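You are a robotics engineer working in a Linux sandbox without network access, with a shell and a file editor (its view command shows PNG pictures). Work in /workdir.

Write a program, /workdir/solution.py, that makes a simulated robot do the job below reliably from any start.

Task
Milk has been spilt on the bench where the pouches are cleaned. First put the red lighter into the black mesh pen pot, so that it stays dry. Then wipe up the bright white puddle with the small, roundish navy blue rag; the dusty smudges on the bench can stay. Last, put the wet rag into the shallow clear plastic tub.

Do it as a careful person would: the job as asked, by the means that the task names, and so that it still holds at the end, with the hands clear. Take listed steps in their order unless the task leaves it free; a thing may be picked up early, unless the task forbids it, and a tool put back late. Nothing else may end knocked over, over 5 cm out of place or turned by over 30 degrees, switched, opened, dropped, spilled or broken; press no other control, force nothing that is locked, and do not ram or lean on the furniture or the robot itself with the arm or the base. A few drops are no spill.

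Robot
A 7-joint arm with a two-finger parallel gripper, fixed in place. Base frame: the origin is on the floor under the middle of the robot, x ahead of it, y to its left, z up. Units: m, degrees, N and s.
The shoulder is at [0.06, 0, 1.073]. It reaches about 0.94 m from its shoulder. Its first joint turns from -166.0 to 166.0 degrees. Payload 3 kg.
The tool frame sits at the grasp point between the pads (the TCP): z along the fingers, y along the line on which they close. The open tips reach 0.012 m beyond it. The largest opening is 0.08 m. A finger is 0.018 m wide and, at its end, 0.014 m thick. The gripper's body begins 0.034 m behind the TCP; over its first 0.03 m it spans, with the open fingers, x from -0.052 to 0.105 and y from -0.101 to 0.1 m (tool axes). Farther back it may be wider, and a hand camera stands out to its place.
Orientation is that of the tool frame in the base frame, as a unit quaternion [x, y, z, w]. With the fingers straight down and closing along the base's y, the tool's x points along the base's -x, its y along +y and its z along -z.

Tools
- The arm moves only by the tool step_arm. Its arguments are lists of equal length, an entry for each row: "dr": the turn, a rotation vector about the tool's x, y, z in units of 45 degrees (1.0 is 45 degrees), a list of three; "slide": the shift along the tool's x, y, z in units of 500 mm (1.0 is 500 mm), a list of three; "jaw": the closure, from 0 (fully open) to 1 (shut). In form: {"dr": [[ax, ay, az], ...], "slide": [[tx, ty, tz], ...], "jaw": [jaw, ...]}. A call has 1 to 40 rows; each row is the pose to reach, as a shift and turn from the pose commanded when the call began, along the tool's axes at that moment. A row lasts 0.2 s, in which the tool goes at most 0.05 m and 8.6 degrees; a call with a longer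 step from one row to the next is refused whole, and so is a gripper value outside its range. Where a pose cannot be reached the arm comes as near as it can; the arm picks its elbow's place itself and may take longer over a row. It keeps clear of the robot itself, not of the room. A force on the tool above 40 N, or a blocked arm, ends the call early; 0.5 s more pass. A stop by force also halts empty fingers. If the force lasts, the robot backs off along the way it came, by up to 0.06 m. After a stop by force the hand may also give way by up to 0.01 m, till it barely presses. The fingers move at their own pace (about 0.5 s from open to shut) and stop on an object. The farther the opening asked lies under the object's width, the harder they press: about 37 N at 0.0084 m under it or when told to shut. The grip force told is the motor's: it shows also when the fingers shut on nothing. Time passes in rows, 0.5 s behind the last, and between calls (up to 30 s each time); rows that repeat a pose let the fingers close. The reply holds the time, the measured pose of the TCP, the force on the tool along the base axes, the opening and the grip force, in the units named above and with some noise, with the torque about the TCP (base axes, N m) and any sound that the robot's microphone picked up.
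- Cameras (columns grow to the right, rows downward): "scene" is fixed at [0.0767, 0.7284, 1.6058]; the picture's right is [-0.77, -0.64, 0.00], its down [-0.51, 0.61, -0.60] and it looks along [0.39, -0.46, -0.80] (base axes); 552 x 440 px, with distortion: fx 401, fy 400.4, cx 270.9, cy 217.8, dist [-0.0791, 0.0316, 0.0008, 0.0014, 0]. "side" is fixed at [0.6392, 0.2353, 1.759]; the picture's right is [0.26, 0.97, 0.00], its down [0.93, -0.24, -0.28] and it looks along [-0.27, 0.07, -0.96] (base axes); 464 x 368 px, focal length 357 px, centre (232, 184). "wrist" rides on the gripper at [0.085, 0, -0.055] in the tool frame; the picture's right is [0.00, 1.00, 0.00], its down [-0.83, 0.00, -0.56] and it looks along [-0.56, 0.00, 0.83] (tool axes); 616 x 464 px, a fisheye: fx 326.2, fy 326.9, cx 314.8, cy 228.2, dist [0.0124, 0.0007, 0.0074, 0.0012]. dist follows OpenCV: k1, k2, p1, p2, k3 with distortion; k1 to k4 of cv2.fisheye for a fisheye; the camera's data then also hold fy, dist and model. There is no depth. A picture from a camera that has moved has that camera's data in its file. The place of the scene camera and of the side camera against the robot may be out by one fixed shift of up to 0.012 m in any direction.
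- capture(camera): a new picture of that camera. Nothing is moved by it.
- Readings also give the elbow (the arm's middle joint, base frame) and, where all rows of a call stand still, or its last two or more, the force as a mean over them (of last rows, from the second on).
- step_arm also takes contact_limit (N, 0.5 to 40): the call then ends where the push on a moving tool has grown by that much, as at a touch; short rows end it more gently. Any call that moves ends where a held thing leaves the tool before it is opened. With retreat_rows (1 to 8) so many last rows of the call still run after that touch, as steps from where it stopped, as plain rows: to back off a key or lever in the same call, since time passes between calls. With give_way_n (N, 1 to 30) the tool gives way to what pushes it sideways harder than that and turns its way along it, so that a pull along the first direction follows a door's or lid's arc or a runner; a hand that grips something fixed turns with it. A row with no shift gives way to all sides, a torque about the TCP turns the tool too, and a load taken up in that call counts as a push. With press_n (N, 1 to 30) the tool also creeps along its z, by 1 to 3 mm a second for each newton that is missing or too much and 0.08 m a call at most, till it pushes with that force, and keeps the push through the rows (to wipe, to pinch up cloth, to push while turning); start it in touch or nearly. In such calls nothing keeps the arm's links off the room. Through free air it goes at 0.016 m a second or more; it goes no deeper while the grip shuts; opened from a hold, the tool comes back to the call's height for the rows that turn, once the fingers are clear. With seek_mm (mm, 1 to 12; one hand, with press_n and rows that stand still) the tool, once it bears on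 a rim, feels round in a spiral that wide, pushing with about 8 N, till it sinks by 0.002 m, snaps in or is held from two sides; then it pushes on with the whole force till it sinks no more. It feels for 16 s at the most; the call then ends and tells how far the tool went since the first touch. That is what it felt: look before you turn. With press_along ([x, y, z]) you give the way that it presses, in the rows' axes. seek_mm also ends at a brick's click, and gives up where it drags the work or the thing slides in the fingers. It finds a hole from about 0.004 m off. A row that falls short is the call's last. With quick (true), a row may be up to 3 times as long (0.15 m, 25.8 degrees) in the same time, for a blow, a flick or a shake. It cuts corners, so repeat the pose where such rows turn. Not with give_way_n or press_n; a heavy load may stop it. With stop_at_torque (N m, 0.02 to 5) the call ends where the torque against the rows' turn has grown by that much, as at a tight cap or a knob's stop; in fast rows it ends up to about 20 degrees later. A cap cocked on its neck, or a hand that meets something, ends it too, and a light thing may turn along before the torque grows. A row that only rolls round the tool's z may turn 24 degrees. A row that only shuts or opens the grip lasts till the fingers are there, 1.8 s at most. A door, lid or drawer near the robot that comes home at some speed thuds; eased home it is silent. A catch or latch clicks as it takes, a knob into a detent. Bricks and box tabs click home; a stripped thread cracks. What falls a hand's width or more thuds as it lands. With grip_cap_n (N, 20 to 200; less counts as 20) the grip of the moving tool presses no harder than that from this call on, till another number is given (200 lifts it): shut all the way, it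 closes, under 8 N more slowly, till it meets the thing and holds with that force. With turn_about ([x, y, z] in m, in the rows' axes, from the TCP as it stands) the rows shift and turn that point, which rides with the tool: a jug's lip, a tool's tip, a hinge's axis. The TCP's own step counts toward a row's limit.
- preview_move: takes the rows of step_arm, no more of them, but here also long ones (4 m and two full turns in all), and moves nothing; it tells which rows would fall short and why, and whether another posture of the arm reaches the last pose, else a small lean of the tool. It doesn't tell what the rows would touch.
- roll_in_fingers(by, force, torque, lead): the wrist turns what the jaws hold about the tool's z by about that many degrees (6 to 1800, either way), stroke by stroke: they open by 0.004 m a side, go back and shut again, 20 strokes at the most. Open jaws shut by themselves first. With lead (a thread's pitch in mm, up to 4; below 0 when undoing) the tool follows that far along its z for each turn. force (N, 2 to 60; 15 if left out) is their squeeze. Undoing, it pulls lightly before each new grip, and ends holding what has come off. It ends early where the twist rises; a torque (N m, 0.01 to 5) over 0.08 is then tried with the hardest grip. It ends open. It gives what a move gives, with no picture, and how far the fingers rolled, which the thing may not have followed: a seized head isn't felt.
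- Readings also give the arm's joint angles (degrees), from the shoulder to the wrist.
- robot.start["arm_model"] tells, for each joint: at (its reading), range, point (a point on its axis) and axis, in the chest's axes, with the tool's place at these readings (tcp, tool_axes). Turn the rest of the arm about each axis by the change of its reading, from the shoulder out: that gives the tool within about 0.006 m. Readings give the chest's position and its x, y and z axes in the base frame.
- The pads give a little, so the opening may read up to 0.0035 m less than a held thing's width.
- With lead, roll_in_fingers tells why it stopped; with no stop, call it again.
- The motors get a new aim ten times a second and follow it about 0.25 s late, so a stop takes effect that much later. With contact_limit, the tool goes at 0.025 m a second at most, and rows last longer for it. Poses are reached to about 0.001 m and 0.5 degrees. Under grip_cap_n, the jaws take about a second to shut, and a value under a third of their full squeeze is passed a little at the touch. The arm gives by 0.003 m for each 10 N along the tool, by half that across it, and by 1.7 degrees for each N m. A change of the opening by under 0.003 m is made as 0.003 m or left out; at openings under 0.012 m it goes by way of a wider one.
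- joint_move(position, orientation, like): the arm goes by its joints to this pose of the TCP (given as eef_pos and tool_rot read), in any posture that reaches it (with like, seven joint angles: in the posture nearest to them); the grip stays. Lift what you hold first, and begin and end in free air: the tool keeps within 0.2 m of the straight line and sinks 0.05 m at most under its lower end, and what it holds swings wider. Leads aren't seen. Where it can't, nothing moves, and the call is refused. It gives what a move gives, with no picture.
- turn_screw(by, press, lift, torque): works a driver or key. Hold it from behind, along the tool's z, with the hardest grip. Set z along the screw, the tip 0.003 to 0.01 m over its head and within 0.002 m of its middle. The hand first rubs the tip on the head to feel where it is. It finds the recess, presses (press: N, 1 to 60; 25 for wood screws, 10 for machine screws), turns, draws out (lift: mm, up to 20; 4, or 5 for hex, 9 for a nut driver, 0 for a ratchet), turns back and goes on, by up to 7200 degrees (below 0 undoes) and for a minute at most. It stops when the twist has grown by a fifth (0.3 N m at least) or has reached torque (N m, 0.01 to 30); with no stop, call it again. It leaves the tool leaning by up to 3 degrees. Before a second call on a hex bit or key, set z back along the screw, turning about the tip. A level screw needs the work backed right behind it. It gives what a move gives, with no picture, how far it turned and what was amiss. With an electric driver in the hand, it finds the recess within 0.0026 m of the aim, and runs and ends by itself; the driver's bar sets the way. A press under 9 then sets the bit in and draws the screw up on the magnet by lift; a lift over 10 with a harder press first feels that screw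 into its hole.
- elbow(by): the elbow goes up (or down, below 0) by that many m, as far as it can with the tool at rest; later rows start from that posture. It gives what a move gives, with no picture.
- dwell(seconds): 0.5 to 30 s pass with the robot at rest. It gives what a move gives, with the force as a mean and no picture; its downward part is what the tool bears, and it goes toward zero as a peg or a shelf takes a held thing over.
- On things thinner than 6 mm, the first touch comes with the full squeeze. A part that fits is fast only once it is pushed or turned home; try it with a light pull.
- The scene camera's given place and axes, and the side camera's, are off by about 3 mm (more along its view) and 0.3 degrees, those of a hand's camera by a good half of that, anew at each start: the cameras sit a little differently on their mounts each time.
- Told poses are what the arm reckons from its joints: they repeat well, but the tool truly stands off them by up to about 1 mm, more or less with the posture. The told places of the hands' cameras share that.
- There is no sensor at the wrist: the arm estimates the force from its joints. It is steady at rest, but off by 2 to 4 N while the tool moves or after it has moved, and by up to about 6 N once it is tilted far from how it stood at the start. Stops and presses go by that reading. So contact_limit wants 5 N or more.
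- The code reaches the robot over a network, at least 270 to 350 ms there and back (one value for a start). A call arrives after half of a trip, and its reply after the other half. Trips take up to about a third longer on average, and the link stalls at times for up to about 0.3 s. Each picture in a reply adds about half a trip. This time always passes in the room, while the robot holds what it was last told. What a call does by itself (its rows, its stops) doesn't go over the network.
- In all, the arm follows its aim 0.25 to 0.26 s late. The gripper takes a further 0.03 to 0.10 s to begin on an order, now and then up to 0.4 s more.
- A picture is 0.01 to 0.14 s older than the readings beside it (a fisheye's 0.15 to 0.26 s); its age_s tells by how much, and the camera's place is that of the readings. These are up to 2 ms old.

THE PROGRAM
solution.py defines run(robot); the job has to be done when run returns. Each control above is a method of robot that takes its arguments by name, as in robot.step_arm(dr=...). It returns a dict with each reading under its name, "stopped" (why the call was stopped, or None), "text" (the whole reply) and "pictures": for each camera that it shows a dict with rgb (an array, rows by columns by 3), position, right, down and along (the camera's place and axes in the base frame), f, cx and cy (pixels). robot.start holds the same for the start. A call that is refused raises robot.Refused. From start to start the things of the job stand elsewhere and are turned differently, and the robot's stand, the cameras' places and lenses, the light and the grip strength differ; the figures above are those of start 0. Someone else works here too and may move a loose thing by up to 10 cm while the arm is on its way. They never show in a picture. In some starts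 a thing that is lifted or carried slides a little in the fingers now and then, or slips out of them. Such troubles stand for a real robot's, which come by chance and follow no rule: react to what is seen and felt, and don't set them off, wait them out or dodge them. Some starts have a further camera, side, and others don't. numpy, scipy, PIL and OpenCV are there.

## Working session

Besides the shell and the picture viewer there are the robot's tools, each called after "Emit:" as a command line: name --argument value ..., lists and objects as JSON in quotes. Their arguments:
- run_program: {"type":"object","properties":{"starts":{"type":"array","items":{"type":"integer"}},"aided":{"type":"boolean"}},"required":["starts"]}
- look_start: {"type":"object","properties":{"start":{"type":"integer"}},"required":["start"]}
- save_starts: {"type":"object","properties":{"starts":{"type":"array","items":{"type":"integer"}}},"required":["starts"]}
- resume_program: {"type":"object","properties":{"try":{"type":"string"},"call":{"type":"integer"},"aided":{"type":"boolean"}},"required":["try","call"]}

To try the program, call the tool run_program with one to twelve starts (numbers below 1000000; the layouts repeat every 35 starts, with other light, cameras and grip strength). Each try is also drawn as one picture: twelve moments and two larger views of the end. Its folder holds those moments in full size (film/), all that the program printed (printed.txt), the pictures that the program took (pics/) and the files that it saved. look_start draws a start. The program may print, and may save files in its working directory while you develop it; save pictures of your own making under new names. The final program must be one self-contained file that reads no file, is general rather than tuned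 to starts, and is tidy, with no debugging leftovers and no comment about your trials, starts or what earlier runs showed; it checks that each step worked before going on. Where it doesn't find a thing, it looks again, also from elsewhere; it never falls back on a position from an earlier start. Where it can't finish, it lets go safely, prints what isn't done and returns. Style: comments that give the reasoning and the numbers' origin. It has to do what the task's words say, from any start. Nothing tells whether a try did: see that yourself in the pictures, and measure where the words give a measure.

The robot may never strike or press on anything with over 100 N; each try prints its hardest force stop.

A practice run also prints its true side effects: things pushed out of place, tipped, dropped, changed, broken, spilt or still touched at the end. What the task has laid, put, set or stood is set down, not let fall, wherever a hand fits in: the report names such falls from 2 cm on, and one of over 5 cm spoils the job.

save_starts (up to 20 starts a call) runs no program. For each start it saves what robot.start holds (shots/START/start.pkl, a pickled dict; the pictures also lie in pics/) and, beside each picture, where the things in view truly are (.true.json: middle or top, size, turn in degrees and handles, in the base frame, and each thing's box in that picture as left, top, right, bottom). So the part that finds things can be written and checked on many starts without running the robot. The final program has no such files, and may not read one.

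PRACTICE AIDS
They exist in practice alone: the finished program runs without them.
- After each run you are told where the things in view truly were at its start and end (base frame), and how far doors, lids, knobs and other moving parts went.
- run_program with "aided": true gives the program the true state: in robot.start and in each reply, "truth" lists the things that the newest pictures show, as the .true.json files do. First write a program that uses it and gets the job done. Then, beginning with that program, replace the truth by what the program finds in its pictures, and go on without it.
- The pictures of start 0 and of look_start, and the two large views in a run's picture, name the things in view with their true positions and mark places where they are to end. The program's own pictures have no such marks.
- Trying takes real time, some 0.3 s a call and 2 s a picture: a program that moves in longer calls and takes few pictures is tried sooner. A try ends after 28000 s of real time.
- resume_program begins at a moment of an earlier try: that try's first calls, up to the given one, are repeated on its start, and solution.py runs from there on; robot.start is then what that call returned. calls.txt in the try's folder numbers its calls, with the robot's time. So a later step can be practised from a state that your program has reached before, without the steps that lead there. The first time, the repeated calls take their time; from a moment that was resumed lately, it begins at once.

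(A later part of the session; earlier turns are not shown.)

```bash
cd /workdir; cat src/4_grips.py; cat build.py; cat dev/ed.py; cat dev/faults.py; cat dev/tail.py
```

```text
# ---------------------------------------------------------------------------- choice of poses

FOOT_GRIP = LIGHTER_HALF[0] - 0.008     # from the lighter's middle; the pads just cover its foot
LIGHTER_OPENING = 0.04                  # 0.008 m of play on either side
SHOVE_GAP = 0.0045, 0.0185              # the least and an ample gap round a lighter that is shoved
RAG_OPENING = 0.048                     # gathers a fold as high as the pads
TUB_OPENING = 0.012                     # with the fingers' roots, that fills the tub's width
RAG_CARRY = BENCH + 0.115               # the hanging rag then clears the bench by 0.035 m

Grip = namedtuple("Grip", "pose opening hold cost")
Nudge = namedtuple("Nudge", "start end on_top cost")


def yaws_at(xy, step=15):
    """The yaws that joint 7 allows over a place."""
    return bearing(xy) + np.arange(-105, 196, step)


def camera_pose(room, angles, eye, target, load=()):
    """A pose from which the hand camera, at or near eye, has the target in its middle.

    Of such poses, one near the given yaw, pitch and roll is preferred.
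    """
    pull, yaw, pitch, roll = combinations(np.arange(0, 0.2, 0.025), yaws_at(eye),
                                          range(-10, 41, 10), range(-20, 21, 10)).T
    poses = make_poses(eye[:2] - pull[:, None] * heading(bearing(eye)), eye[2], yaw, pitch, roll)
    axes = axes_of(poses)
    miss = np.degrees(length(axes @ CAMERA_AXIS - unit(at_height(target, BENCH) - poses[:, :3])))
    poses[:, :3] -= axes @ CAMERA_PLACE
    cost = (miss / 14) ** 2 + pull / 0.01 + length(poses[:, 3:] - angles) / 60 + (roll / 25) ** 2
    if room is None:
        return poses[cheapest(cost + strain(poses), "look")]
    return poses[room.choose("look", poses, OPENING, cost, load)]


def tip_cost(room, rag, poses, opening):
    """The cost of standing the fingertips on the bench near the milk, the rag or chalk."""
    tips = placed(np.vstack(fingers(opening)[:2]), poses)[..., :2]
    spare = np.min([room.to_milk, room.to_small, room.grid.gap(rag.points)], 0)
    return 3 * shortfall(room.grid.read(spare, tips).min(1), -0.001, 0.012)


def foot_grips(room, rag, xy, yaw, pitch):
    """Poses that take lighters by the foot, leaning over it, and their costs.

    The fingers do not fit into the pot. Held like this and tilted the other way, the
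    lighter reaches down inside it by nearly its whole length, and its key is not touched.
    At a lean of 38 degrees the back of the hand nears the bench.
    """
    poses = make_poses(xy + FOOT_GRIP * heading(yaw), grip_height(pitch), yaw, pitch)
    base = (38 - pitch) / 6 + tip_cost(room, rag, poses, LIGHTER_OPENING)
    return poses, room.cost(poses, LIGHTER_OPENING, base=base)


def plan_foot_grip(room, rag, lighter):
    yaw, pitch = combinations(lighter.yaw + np.array([-360, 0, 360]), range(20, 39, 3)).T
    poses, cost = foot_grips(room, rag, lighter.xy, yaw, pitch)
    k = np.argmin(cost)
    return Grip(poses[k], LIGHTER_OPENING, hold_at(FOOT_GRIP, 0, pitch[k]), cost[k])


def gap_round(room, spare, xy, yaw):
    """The least spare room, by the given map, round lighters with these middles and yaws."""
    along = np.linspace(-1, 1, 5)[:, None] * LIGHTER_HALF[0]
    spine = xy[..., None, :] + along * heading(yaw)[..., None, :]
    return room.grid.read(spare, spine).min(-1) - LIGHTER_HALF[1]


def plan_plain_grip(room, rag, lighter):
    """Any grip that lifts the lighter and keeps off its head.

    Beside a pouch the jaws may have to come down askew; they then swing it into line.
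    """
    along, skew, flip, pitch = combinations([0.0, 0.012, 0.024], range(-30, 31, 10),
                                            range(-360, 361, 180), range(-20, 31, 10)).T
    xy, yaw = lighter.xy + along[:, None] * heading(lighter.yaw), lighter.yaw + skew
    poses = make_poses(xy, grip_height(pitch), yaw + flip, pitch)
    spare = np.minimum(room.to_milk, room.to_tall)
    swing = shortfall(gap_round(room, spare, xy - along[:, None] * heading(yaw), yaw), *SHOVE_GAP)
    cost = (skew / 20) ** 2 + (pitch / 20) ** 2 + along / 0.03 + np.where(skew, 2 * swing, 0)
    # At 30 degrees askew, the lighter takes up 0.012 m more between the pads.
    openings = LIGHTER_OPENING + 0.012 * (np.abs(skew) > 10)
    for opening in np.unique(openings):
        same = openings == opening
        cost[same] += tip_cost(room, rag, poses[same], opening)
        cost[same] = room.cost(poses[same], opening, base=cost[same])
    k = np.argmin(cost)
    return Grip(poses[k], openings[k], hold_at(along[k], flip[k], pitch[k]), cost[k])


def pushes(lighter):
    """Ways to push its flank: the hand's poses, their costs, its shift, and the pushed lighter."""
    skew, flip, pitch = combinations(range(-30, 31, 10), range(-360, 361, 180), range(-28, 29, 7)).T
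    # The tips come down 0.003 m short of the flank.
    behind = LIGHTER_HALF[1] + 0.003 + np.abs(heading(skew)) @ [FINGER_HALF, FINGER_THICKNESS]
    for end, side, stroke in combinations([-1, 0, 1], [-1, 1], [0.02, 0.035]):
        way = lighter.yaw + 90 * side
        xy = lighter.xy + 0.035 * end * heading(lighter.yaw) - behind[:, None] * heading(way)
        poses = make_poses(xy, grip_height(pitch), way + skew + flip, pitch)
        poses[:, :2] -= (axes_of(poses) @ [0, 0, TIP])[:, :2]
        # Pushed at one end it turns, by about 1 degree a mm, and its middle goes half as far.
        pushed = Thing(lighter.xy + stroke / (1 + abs(end)) * heading(way),
                       lighter.yaw + 1000 * stroke * end * side)
        yield poses, (skew / 30) ** 2 + (pitch / 40) ** 2, (stroke + 0.003) * heading(way), pushed


def drags(lighter):
    """The same for dragging it with the fingertips on its body, which needs no room behind it.

    Leaning by over 20 degrees, they hold it better than the bench does.
    """
    along, yaw, pitch = combinations([0, 0.012, 0.024], yaws_at(lighter.xy, 10), [-28, 22, 35]).T
    xy = lighter.xy + along[:, None] * heading(lighter.yaw)
    poses = make_poses(xy, tip_height(pitch) + LIGHTER_THICKNESS, yaw, pitch)
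    x, _, z = np.moveaxis(axes_of(poses), -1, 0)
    poses[:, :2] -= (TIP * z - FINGER_HALF * np.sign(pitch)[:, None] * x)[:, :2]    # the low edge
    for way, stroke in combinations(range(0, 360, 30), [0.02, 0.045, 0.07]):
        shift = stroke * heading(lighter.yaw + way)
        yield poses, 1 + along / 0.03 + stroke / 0.07, shift, Thing(lighter.xy + shift, lighter.yaw)


def plan_nudge(room, rag, lighter):
    """A push or a drag with the shut fingertips after which the lighter can be gripped.

    Where no single one does that, the best is the one that takes it nearest to open bench.
    """
    grid = room.grid
    tall = np.minimum(room.to_tall, room.to_pot(grid.xy))
    spare = np.min([tall, room.to_milk, room.to_small, room.to_edge, room.to_tub(grid.xy)], 0)
    # How far it has to slide from each cell to where the hand's half width is free round it.
    passable = gap_round(room, spare, grid.xy, lighter.yaw) > SHOVE_GAP[0]
    reached, to_open = passable & (tall > 0.115), np.zeros_like(tall)
    for _ in range(40):
        to_open += grid.cell * ~reached
        reached = ndimage.binary_dilation(reached, np.ones((3, 3)), mask=passable)
    best = Nudge(None, None, False, np.inf)
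    for kind in (pushes, drags):
        for poses, base, shift, moved in kind(lighter):
            gaps = gap_round(room, spare, *(np.linspace(a, b, 6) for a, b in zip(lighter, moved)))
            # It may start in a tight spot, but should not end in one or pass a tighter one.
            gap = gaps[gaps < gaps[0] - 0.001].min(initial=gaps[-1])
            base = base + 2 * shortfall(gap, *SHOVE_GAP)
            if base.min() >= best.cost:
                continue
            hemmed_in = 10 + grid.read(to_open, moved.xy)[0] / 0.005
            base += min(plan_plain_grip(room, rag, moved).cost, hemmed_in)
            strokes = np.stack([poses, poses + np.pad(shift, (0, 4))], 1)
            stroke, cost = room.best_stroke(strokes, base + tip_cost(room, rag, poses, 0.0))
            if cost < best.cost:
                best = Nudge(*stroke, kind is drags, cost)
    return best


def plan_relay(room, rag, grip):
    """A pose that lays the held lighter on a dry, open spot, turned to suit the foot grip."""
    grid, load = room.grid, in_tool(LYING_LIGHTER, grip.hold)
    spare = np.min([room.to_edge, room.to_milk - 0.01, room.to_small, grid.gap(rag.points) + 0.01,
                    room.to_tub(grid.xy), room.to_pot(grid.xy)], 0)
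    shift = np.arange(-0.24, 0.25, 0.03)
    options = combinations(grip.pose[0] + shift, grip.pose[1] + shift, yaws_at(grip.pose, 20))
    options = options[grid.read(spare, options[:, :2]) > 0.05]
    poses = make_poses(options[:, :2], grip.pose[2], options[:, 2], grip.pose[4])
    middle = placed(load, poses).mean(1)[:, :2]
    easiest = bearing(middle) + 45      # the yaw in the middle of joint 7's range
    yaw = easiest + wrap(poses[:, 3] - grip.hold[3] - easiest)
    base = (foot_grips(room, rag, middle, yaw, 35)[1]
            + shortfall(grid.read(spare, middle), 0.045, 0.07)      # over half of its length
            + length(poses[:, :2] - grip.pose[:2]) / 0.06
            + np.abs(poses[:, 3] - grip.pose[3]) / 120)
    return poses[room.choose("lay the lighter down", poses, LIGHTER_OPENING, base, [load])]


def plan_pot_entry(room, start, hold):
    """The poses with the held lighter's head over the pot's middle, and with the fingertips in it.

    The fingertips have only 6 mm of play in the rim, so they go in at its very middle. The
    head may then hang aside by the pot's radius less its own, 0.026 m.
    """
    yaw, pitch = combinations(yaws_at(room.pot.xy), range(-54, 22, 3)).T
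    poses = make_poses(room.pot.xy, BENCH + POT_HEIGHT, yaw, pitch)
    head = axes_of(poses) @ in_tool(LIGHTER_HEAD, hold)[0]
    over = poses + 0.03 * UP - np.pad(head, ((0, 0), (0, 3)))
    poses[:, :2] -= (axes_of(poses) @ [0, 0, 0.003])[:, :2]
    straight = np.maximum(heading(yaw - bearing(poses))[:, 0], 0)   # a straight wrist steers badly
    base = (shortfall(-length(head[:, :2]), -0.026, -0.012) + shortfall(-head[:, 2], 0.04, 0.06)
            + np.minimum(strain(over), 4) + (pitch / 30) ** 2 + np.abs(yaw - start[3]) / 120
            + 2 * straight ** 4)
    k = room.choose("reach the pot", poses, 2 * LIGHTER_HALF[1], base, into="pot")
    return over[k], poses[k]


def plan_pinch(room, start, rag):
    """The pose in which the open fingertips stand on the rag, as near its middle as may be."""
    shift = np.linspace(-0.036, 0.036, 7)       # up to half of its radius
    dx, dy, yaw, pitch = combinations(shift, shift, yaws_at(rag.xy), range(-20, 21, 5)).T
    poses = make_poses(rag.xy + np.stack([dx, dy], 1), tip_height(pitch) + 0.002, yaw, pitch)
    tips = placed(np.array([[0, -RAG_OPENING / 2, TIP], [0, RAG_OPENING / 2, TIP]]), poses)
    off_cloth = room.grid.read(room.grid.gap(rag.points), tips[..., :2]).sum(1)
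    base = ((np.hypot(dx, dy) / 0.012) ** 2 + (pitch / 10) ** 2 + np.abs(yaw - start[3]) / 240
            + np.abs(yaw - bearing(poses)) / 120 + off_cloth / 0.01)
    # If the rag lies over the tub's rim, the wall must not get between or under the fingers.
    to_wall = room.to_tub(placed(np.vstack(fingers(RAG_OPENING) + fingers(0.0)), poses)[..., :2])
    base[np.maximum(to_wall.min(1), -to_wall.max(1)) < 0.003] = np.inf
    # It is then best taken on the side of the wall where more of it lies.
    base += 8 * np.abs((to_wall[:, 0] < 0) - np.mean(room.to_tub(rag.points) < 0))
    return poses[room.choose("take the rag", poses, RAG_OPENING, base, into="tub")]


def plan_wipe(room, start, milk):
    """Corners of the wiping stroke: over the landing, the landing, and three lanes over the milk.

    In a tight spot the lanes are drawn together and towards the open side; what they then
    miss is left to the next wipe.
    """
    grid, centre = room.grid, (milk.min(0) + milk.max(0)) / 2
    radius = length(milk - centre).max()
    # The rag spreads some 0.045 m round the fingers, and should land on dry bench.
    landing, end, lane = radius + 0.055, radius + 0.015, max(0.55 * radius, 0.012)
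    pattern = np.array([(-landing - 0.025, 0), (-landing, 0), (end, 0), (end, lane),
                        (-end, lane), (-end, -lane), (end, -lane)])
    spare = np.min([room.to_edge + 0.02, room.to_tall + 0.01, room.to_small,
                    room.to_pot(grid.xy), room.to_tub(grid.xy)], 0)
    ways = bearing(centre) + np.arange(0, 360, 15)
    aside = max(0.025 * heading(ways), key=lambda shift: grid.read(spare, centre + shift)[0])
    way, yaw, pitch, tight = combinations(ways, yaws_at(centre), [-12, 0, 12], [0, 0.5, 1]).T
    xy = pattern @ heading(np.stack([way, way + 90], 1))
    xy += centre + tight[:, None, None] * (aside - 0.4 * xy)
    strokes = make_poses(xy, tip_height(pitch)[:, None] + 0.003, yaw[:, None], pitch[:, None])
    gap = grid.read(spare, np.linspace(xy[:, :-1], xy[:, 1:], 9)).min((0, 2))
    edge_on = heading(way - yaw)[:, 0] ** 2     # the fold wipes widest going broadside on
    stroke, cost = room.best_stroke(strokes, shortfall(gap, 0.035, 0.09) + 3 * edge_on + 6 * tight
                                    + np.abs(pitch) / 6 + np.abs(yaw - start[3]) / 120)
    LOG("wipe", cost, stroke[1], stroke[2, :2] - stroke[1, :2])
    if not np.isfinite(cost):
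        raise Setback("found no room for the hand to wipe")
    return stroke


def plan_glance(room, start, xy, top, risk):
    """A pose from which the camera sees a place past the hanging rag.

    The rag hides 20 degrees to either side and the picture ends at 54, so the place is put
    at 38 degrees: 0.15 m aside, with the camera 0.19 m and the TCP 0.135 m above it.
    """
    side, yaw, pitch = combinations([-0.15, 0.15], yaws_at(xy), [-10, 0, 10]).T
    poses = make_poses(xy + side[:, None] * heading(yaw + 90), top + 0.135, yaw, pitch)
    base = (length(poses[:, :2] - start[:2]) / 0.1 + np.abs(yaw - start[3]) / 60
            + np.abs(pitch) / 10 + room.grid.read(risk, poses[:, :2]) / 3)
    return poses[room.choose("look past the rag", poses, 0.0, base, [HANGING_RAG])]


def plan_put_aside(room, start, taken, risk):
    """A pose that lays the held thing on a harmless spot, just as it lay when it was taken."""
    shift = np.arange(-0.3, 0.31, 0.04)
    options = combinations(start[0] + shift, start[1] + shift, yaws_at(start, 30))
    poses = make_poses(options[:, :2], taken[2], options[:, 2], taken[4])
    base = (room.grid.read(risk, options[:, :2]) + length(options[:, :2] - start[:2]) / 0.1
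            + np.abs(options[:, 2] - start[3]) / 120)
    return poses[room.choose("put down what it holds", poses, LIGHTER_OPENING, base)]


def plan_tub_entry(room, start):
    """The pose that lays the rag on the tub's floor, with its fold along the tub if there is room.

    Laid across, the fold still goes in if its middle is taken right down. The crumpled
    cloth under the fingertips is about 0.012 m deep.
    """
    along, across, skew, flip, pitch, roll, rise = combinations(
        np.linspace(-0.03, 0.03, 7), [-0.007, 0, 0.007], range(-90, 90, 10), [-180, 0, 180],
        range(-36, 25, 12), [-12, 0, 12], [0, 0.008, 0.02, 0.035, 0.05]).T
    tub = room.tub
    yaw = bearing(tub.xy) + wrap(tub.yaw - bearing(tub.xy), 180) + flip + skew
    xy = tub.xy + along[:, None] * heading(tub.yaw) + across[:, None] * heading(tub.yaw + 90)
    poses = make_poses(xy, BENCH + TIP + 0.012 + rise, yaw, pitch, roll)
    crosswise = heading(skew)[:, 1] ** 2
    base = (np.abs(along) / 0.008 + np.abs(across) / 0.003 + 10 * crosswise + (pitch / 18) ** 2
            + (roll / 12) ** 2 + rise / 0.008 * (1 + 3 * crosswise) + (rise / 0.02) ** 2
            + np.abs(yaw - start[3]) / 180)
    return poses[room.choose("reach the tub", poses, TUB_OPENING, base, into="tub")]
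import glob,sys,re
s='\n\n'.join(open(f).read().rstrip('\n')+'\n' for f in sorted(glob.glob('/workdir/src/[1-9]_*.py')))
if 'final' in sys.argv: s=''.join(l for l in s.splitlines(True) if not l.strip().startswith('LOG('))
else: s+=open('/workdir/dev/tail.py').read()
if 'faults' in sys.argv: s+=open('/workdir/dev/faults.py').read()
compile(s,'s','exec'); open('/workdir/solution.py','w').write(s); print(len(s.splitlines()),'lines')
def edit(f,pairs):
    f='/workdir/src/'+f; s=open(f).read()
    for p in pairs:
        if len(p)==2:
            assert s.count(p[0])==1,(f,p[0],s.count(p[0])); s=s.replace(p[0],p[1])
        else:
            a=s.index(p[0]); b=s.index(p[1],a+1) if p[1] else len(s); s=s[:a]+p[2]+s[b:]
    open(f,'w').write(s)

# practice only: my own injected faults, to exercise the recovery paths
_run2 = run
def run(robot):
    rng = np.random.default_rng(int(np.asarray(robot.start['pictures']['wrist']['rgb']).sum()))
    survey, travel, stow = Job.survey, Job.travel, plan_tub_entry
    plan = dict(moved=rng.choice(['tub', 'rag', 'pot']), drop=int(rng.integers(1, 4)), askew=True)
    print('FAULTS', plan)
    def shifted(t):
        d = rng.uniform(0.05, 0.09) * heading(bearing(t.xy) + 180 + rng.uniform(-70, 70))
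        return Patch(t.xy + d, t.points + d) if isinstance(t, Patch) else Thing(t.xy + d, t.yaw + rng.uniform(-20, 20))
    def survey2(s):
        survey(s)
        if plan['moved'] == 'rag': s.rag = shifted(s.rag)
        else: setattr(s.room, plan['moved'], shifted(getattr(s.room, plan['moved'])))
    def travel2(s, goal):
        if s.held == 'rag':
            plan['drop'] -= 1
            if plan['drop'] == 0:
                way = s.room.route(s.arm.pose, goal, s.arm.width, s.load(), s.risk())
                s.arm.follow(way[:int(len(way) * rng.uniform(0.4, 0.95))], 0.03)
                s.arm.jaws(0.04); s.arm.jaws(0.0); print('DROPPED at', s.arm.pose[:3])
                s.check_hold()
        travel(s, goal)
    feel = Arm.feel_down
    def feel2(s, pose):
        if plan['askew'] and s.opening == 0 and 0.001 < s.width < 0.012:
            plan['askew'] = False
            pose = pose + np.pad(0.04 * heading(pose[3] + 90 + rng.uniform(-30, 30)), (0, 4)); pose[2] = BENCH + 0.075
            s.follow([s.pose + 0.08 * UP, pose + 0.08 * UP, pose], 0.03); print('ASKEW')
        return feel(s, pose)
    Job.survey, Job.travel, Arm.feel_down = survey2, travel2, feel2
    _run2(robot)


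import pickle, time, traceback
np.set_printoptions(precision=4, suppress=True, linewidth=200)
_log = []
def LOG(*a, quiet=False):
    if a[0] != 'heights': _log.append('   ' + ' '.join(str(x) for x in a))
class _Rec:
    def __init__(s, r): s.r = r; s.start = r.start; s.Refused = r.Refused; s.calls = []
    def __getattr__(s, n):
        def f(**k):
            try: o = getattr(s.r, n)(**k)
            except s.r.Refused as e:
                s.calls.append((n, k, str(e))); _log.append(f'{n} REFUSED {e}'); raise
            s.calls.append((n, k, o))
            x = {a: b for a, b in k.items() if a not in ('dr', 'slide', 'jaw', 'press_along', 'position', 'orientation', 'like')}
            if 'eef_pos' in o:
                _log.append(f"{len(s.calls)} {n[:5]} {len(k.get('jaw', []))} {x or ''} t{o['clock']} p{o['eef_pos']} F{o['contact_force']} w{o['grip_width']}/{o['finger_force']} q{np.round(o['joint angles']).astype(int).tolist()} {o['stopped'] or ''} {o.get('sound') or o.get('heard') or ''}")
            else: _log.append(f'{len(s.calls)} {n} {x}')
            return o
        return f
_run = run
def run(robot):
    r = _Rec(robot)
    try: _run(r)
    except Exception: print(traceback.format_exc()[-900:])
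    finally:
        open('log.txt', 'w').write('\n'.join(_log) + '\n'); pickle.dump((r.start, r.calls), open('rec.pkl', 'wb'))
_print = print
def print(*a): _log.append('>> ' + ' '.join(map(str, a))); _print(*a)
```

```bash
cd /workdir; cat src/2_see.py
```

```text
# ---------------------------------------------------------------------------- pictures

class Grid:
    """A level square of cells; axis 0 runs along x, axis 1 along y."""

    def __init__(self, centre, half, cell):
        ticks = np.arange(-round(half / cell), round(half / cell) + 1) * cell
        self.cell = cell
        self.xy = np.stack(np.meshgrid(centre[0] + ticks, centre[1] + ticks, indexing="ij"), -1)

    def index(self, xy):
        return (xy - self.xy[0, 0]) / self.cell

    def read(self, values, xy):
        where = np.moveaxis(self.index(np.atleast_2d(xy)), -1, 0)
        return ndimage.map_coordinates(values, where, order=1, mode="nearest")

    def blobs(self, mask, least_area):
        """The connected parts of a mask, the largest first."""
        labels, _ = ndimage.label(mask)
        areas = np.bincount(labels.ravel())[1:] * self.cell ** 2
        return [labels == k + 1 for k in np.argsort(-areas) if areas[k] >= least_area]

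    def patch(self, mask):
        return Patch(self.xy[mask].mean(0), self.xy[mask])

    def depth(self, mask):
        """How far each cell lies inside a mask."""
        return ndimage.distance_transform_edt(np.pad(mask, 1))[1:-1, 1:-1] * self.cell

    def mask(self, points):
        """The cells that hold any of the points."""
        cells = np.zeros(self.xy.shape[:2], bool)
        cells[tuple(np.clip(np.rint(self.index(points)).astype(int), 0, len(cells) - 1).T)] = True
        return cells

    def gap(self, points):
        """How far each cell lies from the nearest of the points."""
        return ndimage.distance_transform_edt(~self.mask(points)) * self.cell


class View:
    """A picture with its camera, sorted into colours.

    Colours are log ratios taken against the bench's own blue-grey, which cancels the
    exposure and the colour cast. Against it, neutral things (tub, pot, milk) have a
    blue-to-red ratio of about -0.16, the bench 0 +- 0.04 and the brown floor -0.55. The
    limits below lie about midway between the colours that they part.

    A layer is read only where it counts: in the whole picture, where it is free of the
    hand, where it is also uncovered by cloth, or where all that shows lies flat on the bench.
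    """

    def __init__(self, picture, tint=None, hand=(), mount=(0.0,) * 6):
        self.picture, self.hand = picture, hand
        told = np.array([picture["right"], picture["down"], picture["along"]], float)
        self.eye = picture["position"] + mount[:3] @ told
        self.axes = Rotation.from_rotvec(mount[3:] @ told).apply(told)
        # The 8 keeps the grain in dark pixels from passing for colour.
        logs = np.log(cv2.GaussianBlur(np.asarray(picture["rgb"], np.float32), (0, 0), 0.8) + 8)
        self.whole, self.free = self.outside([]), self.outside(hand)
        self.tint = self._bench_tint(logs[self.free]) if tint is None else tint
        logs -= self.tint
        r, g, b = np.moveaxis(logs, -1, 0)
        blue, plain = b - r, np.abs(g - (r + b) / 2) < 0.12
        self.bench = plain & (np.abs(blue) < 0.09)
        light = logs.mean(-1)
        self.light = light - np.median(light[self.bench & self.free] if self.bench.any() else light)
        self.red = (r - g > 0.6) & (g - b < 0.3)
        self.ruddy = (r - g > 0.25) & (g - b < 0.1)
        self.navy = (b - g > 0.27) & (g - r < b - g + 0.1) & (g - r > -0.05)
        self.vivid = (np.ptp(logs, axis=-1) > 0.9) & ~self.navy
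        self.white = plain & (self.light > 0.5) & (blue < -0.07) & (blue > -0.33)
        self.grey = np.interp(blue, [-0.42, -0.3, -0.13, -0.05], [0, 1, 1, 0]) * plain
        self.uncovered = self.free & ~morph(self.vivid | self.navy | self.red, cv2.MORPH_DILATE, 2)
        self.floor = (blue < -0.35) & self.uncovered
        self.flat = self.free & ~morph(self.vivid | self.floor, cv2.MORPH_OPEN, 1)
        self.pale = np.where(self.floor, np.nan, self.light - 1.5 * blue)

    def outside(self, parts):
        """The pixels that the parts (boxes given by their points) leave free, with a margin."""
        covered = np.zeros(np.shape(self.picture["rgb"])[:2], np.uint8)
        for part in parts:
            uv = self.project(part)
            uv = uv[np.isfinite(uv[:, 0])]
            if len(uv) > 2:
                cv2.fillConvexPoly(covered, cv2.convexHull(uv.astype(np.int32)), 1)
        return ~morph(covered, cv2.MORPH_DILATE, 9)

    @staticmethod
    def _bench_tint(logs):
        """The commonest greyish colour that is not brown."""
        blue = logs[:, 2] - logs[:, 0]
        greyish = np.abs(logs[:, 1] - logs.mean(1)) < 0.1
        greyish &= np.abs(logs[:, 1] - np.log(90)) < 0.6    # neither black nor white
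        counts, edges = np.histogram(blue[greyish], 60, (0.0, 0.6))
        mode = edges[np.argmax(ndimage.gaussian_filter1d(counts.astype(float), 3))] + 0.005
        chosen = logs[greyish & (np.abs(blue - mode) < 0.06)]
        if not len(chosen):
            return np.zeros(3, np.float32)
        return (chosen - chosen.mean(1, keepdims=True)).mean(0)

    def project(self, points):
        """Pixels of points in the base frame, by OpenCV's lens models; NaN out of sight."""
        c = self.picture
        x, y, z = np.moveaxis((points - self.eye) @ self.axes.T, -1, 0)
        k = c.get("dist", np.zeros(5))
        off_axis = np.arctan2(np.hypot(x, y), z)
        if c.get("model") == "fisheye":
            t = off_axis ** 2
            scale = off_axis * (1 + t * (k[0] + t * (k[1] + t * (k[2] + t * k[3]))))
            scale = np.where(off_axis < 1.4, scale / (np.hypot(x, y) + 1e-12), np.nan)
            u, v = x * scale, y * scale
        else:
            z = np.where(off_axis < 0.9, z, np.nan)
            x, y = x / z, y / z
            t = x * x + y * y
            scale = 1 + t * (k[0] + t * (k[1] + t * k[4]))
            u = x * scale + 2 * k[2] * x * y + k[3] * (t + 2 * x * x)
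            v = y * scale + 2 * k[3] * x * y + k[2] * (t + 2 * y * y)
        return np.stack([c["cx"] + c["f"] * u, c["cy"] + c.get("fy", c["f"]) * v], -1)

    def sample(self, name, points, where="free"):
        """One of the colour layers at points in the base frame; NaN where it is not seen."""
        uv = np.nan_to_num(self.project(points), nan=-9).astype(np.float32)
        layer = np.where(getattr(self, where), getattr(self, name), np.nan).astype(np.float32)
        values = cv2.remap(layer, uv[..., 0], uv[..., 1], cv2.INTER_LINEAR, borderValue=np.nan)
        return values.reshape(points.shape[:-1])

    def lay(self, name, grid, z, where="free"):
        """A colour layer as it falls on a level grid."""
        return self.sample(name, at_height(grid.xy, z), where)

    def sway(self, xy):
        """How the place of a mark on the bench changes with each of the mount's six errors."""
        ray = at_height(xy, BENCH) - self.eye
        moves = np.vstack([self.axes, np.cross(self.axes, ray)])
        return (moves - moves[:, 2:] * ray / ray[2])[:, :2].T


def find_mount(views, centre):
    """The shift and turn (rad), in its own axes, by which the hand camera sits off its told place.

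    It is found by asking that the scuffs on the bench fall on the same places from every view.
    """
    grid, patch, play = Grid(centre, 0.4, 0.001), 18, 25    # in cells
    plans = [view.lay("light", grid, BENCH, "flat") for view in views]
    # Grain is finer than the scuffs, and the arm's shadow is softer.
    plans = [cv2.GaussianBlur(plan, (5, 5), 1.2) - cv2.GaussianBlur(plan, (19, 19), 6)
             for plan in plans]
    # The errors' usual sizes, from the camera's description, hold what the views leave open.
    usual = np.array([0.002, 0.002, 0.004, *np.radians([0.2] * 3)])
    sways, shifts = [np.diag(grid.cell / usual)], [np.zeros(6)]
    for x, y in combinations(*[range(50, len(grid.xy) - 50, 30)] * 2).astype(int):
        around = [plan[x - patch - play:x + patch + play, y - patch - play:y + patch + play]
                  for plan in plans]
        seeing = [k for k, part in enumerate(around) if np.isfinite(part).all()]
        for a, b in ((a, b) for a in seeing for b in seeing if a < b):
            likeness = cv2.matchTemplate(around[b], around[a][play:-play, play:-play],
                                         cv2.TM_CCOEFF_NORMED)
            if likeness.max() > 0.6:
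                sways.append(views[a].sway(grid.xy[x, y]) - views[b].sway(grid.xy[x, y]))
                shifts.append(grid.cell * (np.argwhere(likeness == likeness.max())[0] - play))
    sways, shifts = np.vstack(sways), np.hstack(shifts)
    fit = least_squares(lambda mount: sways @ mount - shifts, np.zeros(6), x_scale=usual,
                        loss="soft_l1", f_scale=grid.cell / 2)
    LOG("mount", len(shifts) // 2, fit.x[:3] * 1000, np.degrees(fit.x[3:]), np.median(np.abs(shifts)), np.median(np.abs(fit.fun)))
    return fit.x


def mean_seen(layers):
    layers = np.array(layers)
    count = np.isfinite(layers).sum(0)
    return (np.nansum(layers, 0) / np.where(count, count, np.nan)).astype(np.float32)


def mosaic(views, name, grid, z, where="free"):
    """The mean of a layer over the views. Only what truly lies at height z stays sharp."""
    return mean_seen([view.lay(name, grid, z, where) for view in views])


def outline_field(view, grid, height):
    """Arrows of length up to 1 into whatever is paler than the bench, along its outline.

    The outline of a thing with upright walls is its rim on the far side and its foot on
    the near side. Each is laid on its own level, so that they join into the ground plan.
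    """
    to_eye = np.moveaxis(view.eye[:2] - grid.xy, -1, 0)
    sides = []
    for z, facing in ((BENCH + height, 1), (LOW, -1)):
        pale = cv2.GaussianBlur(view.lay("pale", grid, z, "uncovered"), (5, 5), 0.001 / grid.cell)
        # The tub is about 0.45 paler than the bench; a quarter of that within 2 mm is an edge.
        rise = np.array(np.gradient(pale)) * max(0.002 / grid.cell, 1) / 0.11
        size = np.hypot(*rise) + 1e-9
        sides.append(rise / size * np.tanh(size) * (facing * (rise * to_eye).sum(0) > 0))
    return np.where(np.isnan(sides).all(0), np.nan, np.nansum(sides, 0))


def mean_under(layer, stencil):
    """The mean of a layer under a stencil at every place; it fades where under half is seen."""
    weights = (stencil / stencil.sum()).astype(np.float32)
    total, seen = (cv2.filter2D(a.astype(np.float32), -1, weights, borderType=cv2.BORDER_CONSTANT)
                   for a in (np.nan_to_num(layer), np.isfinite(layer)))
    return total / np.maximum(seen, 0.5)


def band(distance, low, high, cell):
    """A stencil with soft edges for low < distance < high."""
    return np.clip(np.minimum(distance - low, high - distance) / cell + 0.5, 0, 1)


def peak(grid, score):
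    """The best place within the arm's reach, and its score."""
    score = score * within_reach(grid.xy)
    best = np.unravel_index(np.argmax(score), score.shape)
    return grid.xy[best], float(score[best])


# ---------------------------------------------------------------------------- the things

def match_pot(views, grid):
    """A grey disc on the bench with a thin grey ring straight above it, at the rim's height."""
    edge = length(Grid((0, 0), 0.055, grid.cell).xy) - POT_RADIUS
    low, high = (mosaic(views, "grey", grid, z, "uncovered") for z in (LOW, RIM))
    low -= mosaic(views, "white", grid, LOW, "uncovered")

    def ring(layer, inner, outer):
        return mean_under(layer, band(edge, inner, outer, grid.cell))

    base = ring(low, -0.01, 0.001) - ring(low, 0.001, 0.009)
    rim = ring(high, -0.003, 0.0005) - (ring(high, 0.002, 0.006) + ring(high, -0.009, -0.005)) / 2
    xy, score = peak(grid, np.sqrt(np.maximum(base, 0) * np.maximum(rim, 0)))
    return Thing(xy, 0.0), score


def match_tub(views, grid, yaws):
    """A pale outline of the tub's shape that is grey, but not white, inside.

    The clearest of its four sides is left out, since any straight edge can supply one.
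    """
    field = mean_seen([outline_field(view, grid, TUB_HEIGHT) for view in views])
    grey = (mosaic(views, "grey", grid, LOW, "uncovered")
            - 0.5 * mosaic(views, "white", grid, LOW, "uncovered"))
    # The rag may well hide its floor, but a pouch cannot stand in its place.
    grey[mosaic(views, "navy", grid, LOW) > 0.9] = 0.6
    grey[mosaic(views, "vivid", grid, LOW) > 0.9] = -0.5
    best = None, 0.0
    for yaw in yaws:
        uv = in_frame(Grid((0, 0), 0.085, grid.cell).xy, Thing(0.0, yaw))
        edge = box_distance(uv, TUB_HALF, TUB_CORNER)
        line = np.exp(-(edge / max(grid.cell, 0.0015)) ** 2)
        inward = -np.array(np.gradient(edge, grid.cell))
        ways = heading(yaw + np.arange(0, 360, 90))
        sides = [mean_under(rise, line * (facing > 0.7)) for rise, facing
                 in zip(np.tensordot(ways, field, 1), np.tensordot(ways, inward, 1))]
        inside = np.clip(1.5 * mean_under(grey, edge < 0), 0, 1)
        xy, score = peak(grid, np.sort(sides, 0)[:3].mean(0) * inside)
        if score > best[1]:
            best = Thing(xy, float(yaw)), score
    return best


def find_pot(views, near, within):
    """A coarse fit and a fine one. The see-through mesh scores about 0.6, the tub's end 0.3."""
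    rough, _ = match_pot(views, Grid(near, within + 0.05, 0.002))
    pot, score = match_pot(views, Grid(rough.xy, 0.065, 0.0005))
    LOG("pot", pot, score)
    return pot if score > 0.4 else None


def rim_is_at(view, pot):
    """Whether a close, slanting view shows a dark ring just where the pot's rim should be."""
    grid = Grid(pot.xy, 0.075, 0.001)
    edge = length(Grid((0, 0), 0.055, grid.cell).xy) - POT_RADIUS
    light = view.lay("light", grid, RIM, "uncovered")
    # How much darker than both of its sides each narrow stripe is.
    stripes = cv2.morphologyEx(np.nan_to_num(light), cv2.MORPH_CLOSE, disc(6)) - light
    stripes = np.minimum(stripes / 0.5, 1)
    score = (mean_under(stripes, band(edge, -0.002, 0.001, grid.cell))
             - mean_under(stripes, band(edge, 0.004, 0.008, grid.cell)))
    xy, score = peak(grid, score * (length(grid.xy - pot.xy) < 0.025))
    LOG("rim", xy - pot.xy, score)
    return score > 0.3 and length(xy - pot.xy) < 0.012


def find_tub(views, near, within):
    """A coarse fit and a fine one. A fifth of a full outline will do, as the walls are clear."""
    rough, _ = match_tub(views, Grid(near, within + 0.08, 0.003), range(0, 180, 6))
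    if rough is None:
        return None
    tub, score = match_tub(views, Grid(rough.xy, 0.1, 0.001), rough.yaw + np.arange(-5, 6))
    LOG("tub", tub, score)
    return tub if score > 0.2 else None


def tub_is_at(view, tub):
    """Whether the tub still stands where it stood, to within the play that the fingers have."""
    seen, score = match_tub([view], Grid(tub.xy, 0.1, 0.001), tub.yaw + np.array([-2, 0, 2]))
    LOG("tub at", seen and seen.xy - tub.xy, score)
    return score > 0.2 and length(seen.xy - tub.xy) < 0.01


def likeness_to_head(view, end):
    """How much one end of the lighter's body looks like its head.

    A black key and a metal hood lie side by side beyond that end, and the pale label stops
    short of it. Their places are measured from the body's middle.
    """
    def light(along, across):
        xy = end.xy + combinations(along, across) @ heading(np.array([end.yaw, end.yaw + 90]))
        return np.nan_to_num(view.sample("light", at_height(xy, BENCH + LIGHTER_THICKNESS))).mean()

    key, hood = sorted(light([0.037, 0.04, 0.043], [side * 0.004, side * 0.007])
                       for side in (-1, 1))
    label = light([0.021, 0.023, 0.025], [-0.003, 0, 0.003])
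    return min(-key, 0.4) + min(hood - key, 1) / 2 - 2 * label


def lighters_in(view, grid):
    """Red bars of the lighter's size, each with its yaw from the head to the foot."""
    z = BENCH + LIGHTER_THICKNESS / 2
    red = view.lay("red", grid, z)
    hidden = morph(np.isnan(red), cv2.MORPH_DILATE, 2)
    for blob in grid.blobs(morph(red > 0.5, cv2.MORPH_CLOSE, 0.003 / grid.cell), 3e-4):
        centre, sides, yaw = cv2.minAreaRect(grid.xy[blob].astype(np.float32) * 1000)
        centre, sides = np.array(centre) / 1000, np.array(sides) / 1000
        # Seen aslant, the top and the flanks stick out past the outline at mid height.
        ways = heading(np.array([yaw, yaw + 90]))
        ends = (ways @ (centre - view.eye[:2]))[:, None] + sides[:, None] * [-0.5, 0.5]
        ends += np.abs(ends) * [0.5, -0.5] * LIGHTER_THICKNESS / (view.eye[2] - z)
        centre, sides = view.eye[:2] + ends.mean(1) @ ways, ends[:, 1] - ends[:, 0]
        # It may lie flat or on its narrow side.
        fits = abs(sides.max() - LIGHTER_BODY) <= 0.01 and 0.008 < sides.min() < 0.032
        if hidden[blob].any() or not fits:
            continue
        yaw += 90 * (sides[1] > sides[0])
        yaw = min(yaw, yaw + 180, key=lambda way: likeness_to_head(view, Thing(centre, way)))
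        LOG("bar", centre, sides, likeness_to_head(view, Thing(centre, yaw + 180)) - likeness_to_head(view, Thing(centre, yaw)), quiet=True)
        yield Thing(centre - heading(yaw) * (LIGHTER_HALF[0] - LIGHTER_BODY / 2), wrap(yaw))


def find_lighter(views, near, within):
    """The bar that most views agree on; a red stripe higher up shifts from view to view."""
    grid = Grid(near, within + 0.05, 0.0007 if within < 0.2 else 0.0015)
    seen = [(bar, view) for view in views for bar in lighters_in(view, grid)]

    def merit(item):
        bar, view = item
        votes = sum(length(bar.xy - other.xy) < 0.01 for other, _ in seen)
        return votes - length(bar.xy - view.eye[:2])    # the steepest view is the truest

    return max(seen, key=merit)[0] if seen else None


def lighter_is_at(view, lighter):
    """Whether red runs along both sides of the place where the lighter should be."""
    grid = Grid(lighter.xy, 0.05, 0.001)
    red = in_frame(grid.xy[view.lay("red", grid, BENCH + LIGHTER_THICKNESS) > 0.5], lighter)
    red = red[box_distance(red, LIGHTER_HALF) < 0.006]
    if len(red) * grid.cell ** 2 < 3e-4:
        return False
    low, high = np.percentile(red, [1, 99], axis=0)
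    LOG("lighter at", low, high)
    # The foot has to reach the pads' middle, and the open jaws allow for 0.005 m sideways.
    return (high[0] - low[0] > LIGHTER_BODY - 0.01 and high[0] > 0.033
            and abs(low[1] + high[1]) / 2 < 0.0055)


def find_hold(view, pose, hold):
    """How the lighter now lies in the fingers, or None if under half of its outline fits.

    Holds round the given one are tried in ever finer steps, for red just inside the
    outline and none just outside. Between flat pads it can only slide and swing.
    """
    face = Grid((0, 0), 0.04, 0.0005).xy.reshape(-1, 2)[::6]
    edge = box_distance(face, [LIGHTER_BODY / 2, LIGHTER_HALF[1]])
    face, sign = face[np.abs(edge) < 0.003], -np.sign(edge[np.abs(edge) < 0.003].round(6))
    face = at_height(face + [LIGHTER_HALF[0] - LIGHTER_BODY / 2, 0], BENCH + LIGHTER_THICKNESS / 2)
    slides = [np.linspace(-most, most, 5) for most in (0.012, 0.003, 0.008)]
    steps = combinations(*slides, [0], range(-60, 61, 15), [0])
    for scale in 0.6 ** np.arange(6):
        holds = hold + scale * steps
        red = view.sample("red", placed(in_tool(face, holds), pose), "whole")
        score = np.nan_to_num(red) @ sign / (sign > 0).sum()
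        hold = holds[np.argmax(score)]
    LOG("hold", hold, score.max())
    return hold if score.max() > 0.55 else None


def find_rag(views, near, within, z=LOW):
    """The largest navy patch within reach, if it is at least a twelfth of the open rag."""
    grid = Grid(near, within + RAG_RADIUS, 0.003)
    layers = [np.where(view.lay("vivid", grid, z) > 0.5, np.nan, view.lay("navy", grid, z))
              for view in views]
    navy = morph(mean_seen(layers) > 0.55, cv2.MORPH_OPEN, 2)
    for blob in grid.blobs(navy, 12e-4):
        if within_reach(grid.patch(blob).xy):
            return grid.patch(blob)
    return None


def find_puddle(views, near, within, tub):
    """The widest solid white patch that has bare bench round it.

    Dust is speckled and lets the bench's blue through, chalk is narrow, and the glare
    in the tub and the white cloths further back are not ringed by bench. The ring is read
    from 6 to 16 mm out, past the blur; what is over 0.16 m across is no spill for this rag.
    """
    grid = Grid(near, within, 0.002)
    white, bench = (mosaic(views, name, grid, BENCH, "uncovered") for name in ("white", "bench"))
    best, widest = None, 0.018      # the least inner radius of a puddle
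    for blob in grid.blobs(white > 0.6, 6e-4):
        points = grid.xy[blob]
        ring = morph(blob, cv2.MORPH_DILATE, 8) & ~morph(blob, cv2.MORPH_DILATE, 3)
        width = grid.depth(blob).max() * np.nan_to_num(bench[ring]).mean()
        LOG("white", points.mean(0), len(points) * 4e-2, width, quiet=True)
        if (width > widest and np.ptp(points, axis=0).max() < 0.16
                and within_reach(points).all()
                and box_distance(in_frame(points.mean(0), tub), TUB_HALF) > 0):
            best, widest = grid.patch(blob), width
    return best


def milk_in(view, grid):
    """The cells in which a close view shows milk.

    Drops are too small to show their colour, but they are at least 0.4 lighter than the
    bench round them, which is twice as much as its own scuffs.
    """
    light, white = (view.lay(name, grid, BENCH, "uncovered") for name in ("light", "white"))
    around = cv2.morphologyEx(np.nan_to_num(light, nan=9), cv2.MORPH_OPEN, disc(0.01 / grid.cell))
    return (white > 0.5) | (light - np.maximum(around, 0) > 0.28)


def find_bench(views, grid, inside):
    """The cells of the bench top: those round a point of it where no view sees the floor."""
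    layers = np.array([view.lay("floor", grid, BENCH) for view in views])
    floor = (layers > 0.5).any(0) | np.isnan(layers).all(0)
    # Brown that is under 0.03 m wide is a wooden thing on the bench.
    labels, _ = ndimage.label(~morph(floor, cv2.MORPH_OPEN, 0.015 / grid.cell))
    return labels == labels[grid.mask(inside)].max()


def silhouette(view, lighter):
    """The pixels that may show something tall, and not the bench or the floor."""
    metre = view.picture["f"] / (view.eye[2] - BENCH)
    ends = lighter.xy + LIGHTER_HALF[0] * heading(lighter.yaw + np.array([-15, 15, 165, 195]))
    # Besides its bright cloth a pouch has dull red piping, black ends and dark windows.
    # Of the shadows on the bench, only the last 0.01 m under a pouch is as dark as these.
    cloth = (view.vivid | view.ruddy) & view.outside([at_height(ends, BENCH)])
    dark = morph((view.light < -0.55) & ~view.navy & ~view.floor, cv2.MORPH_OPEN, 1)
    labels, _ = ndimage.label(morph(cloth | dark, cv2.MORPH_CLOSE, 0.005 * metre))
    pouches = (np.bincount(labels.ravel(), cloth.ravel()) > (0.02 * metre) ** 2)[labels]
    # Stripes and zips are grey like the bench, but lie between cloth.
    pouches = ndimage.binary_fill_holes(morph(pouches, cv2.MORPH_CLOSE, 0.03 * metre))
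    # Strong colour bleeds by a pixel or two.
    return morph(pouches, cv2.MORPH_ERODE, 1) | view.vivid | dark | (view.light > 0.65)


def carve_heights(views, grid, ground, lighter):
    """How high the other things stand over each cell of the ground.

    A point is empty if some view sees bench or floor through it. What is left is a hull
    round the pouches and bottles that errs on the large side. 0.2 m is above them all.
    """
    for view in views:
        view.solid = silhouette(view, lighter)
    levels, layers = np.arange(0.01, 0.2, 0.01), [ground]
    for level in levels:
        solid = np.array([view.lay("solid", grid, BENCH + level) for view in views])
        # A point that hardly any view shows counts as taken only if the one under it is.
        layers.append(ground & ~(solid < 0.5).any(0) & (((solid >= 0.5).sum(0) > 1) | layers[-1]))
    taken = np.array([morph(layer, cv2.MORPH_OPEN, 0.013 / grid.cell) for layer in layers[1:]])
    # Where the shadows of two things cross, a ghost floats in the air; real things stand.
    parts, _ = ndimage.label(taken)
    taken &= np.isin(parts, parts[:3])
    return (taken * (levels[:, None, None] + 0.005)).max(0)
```

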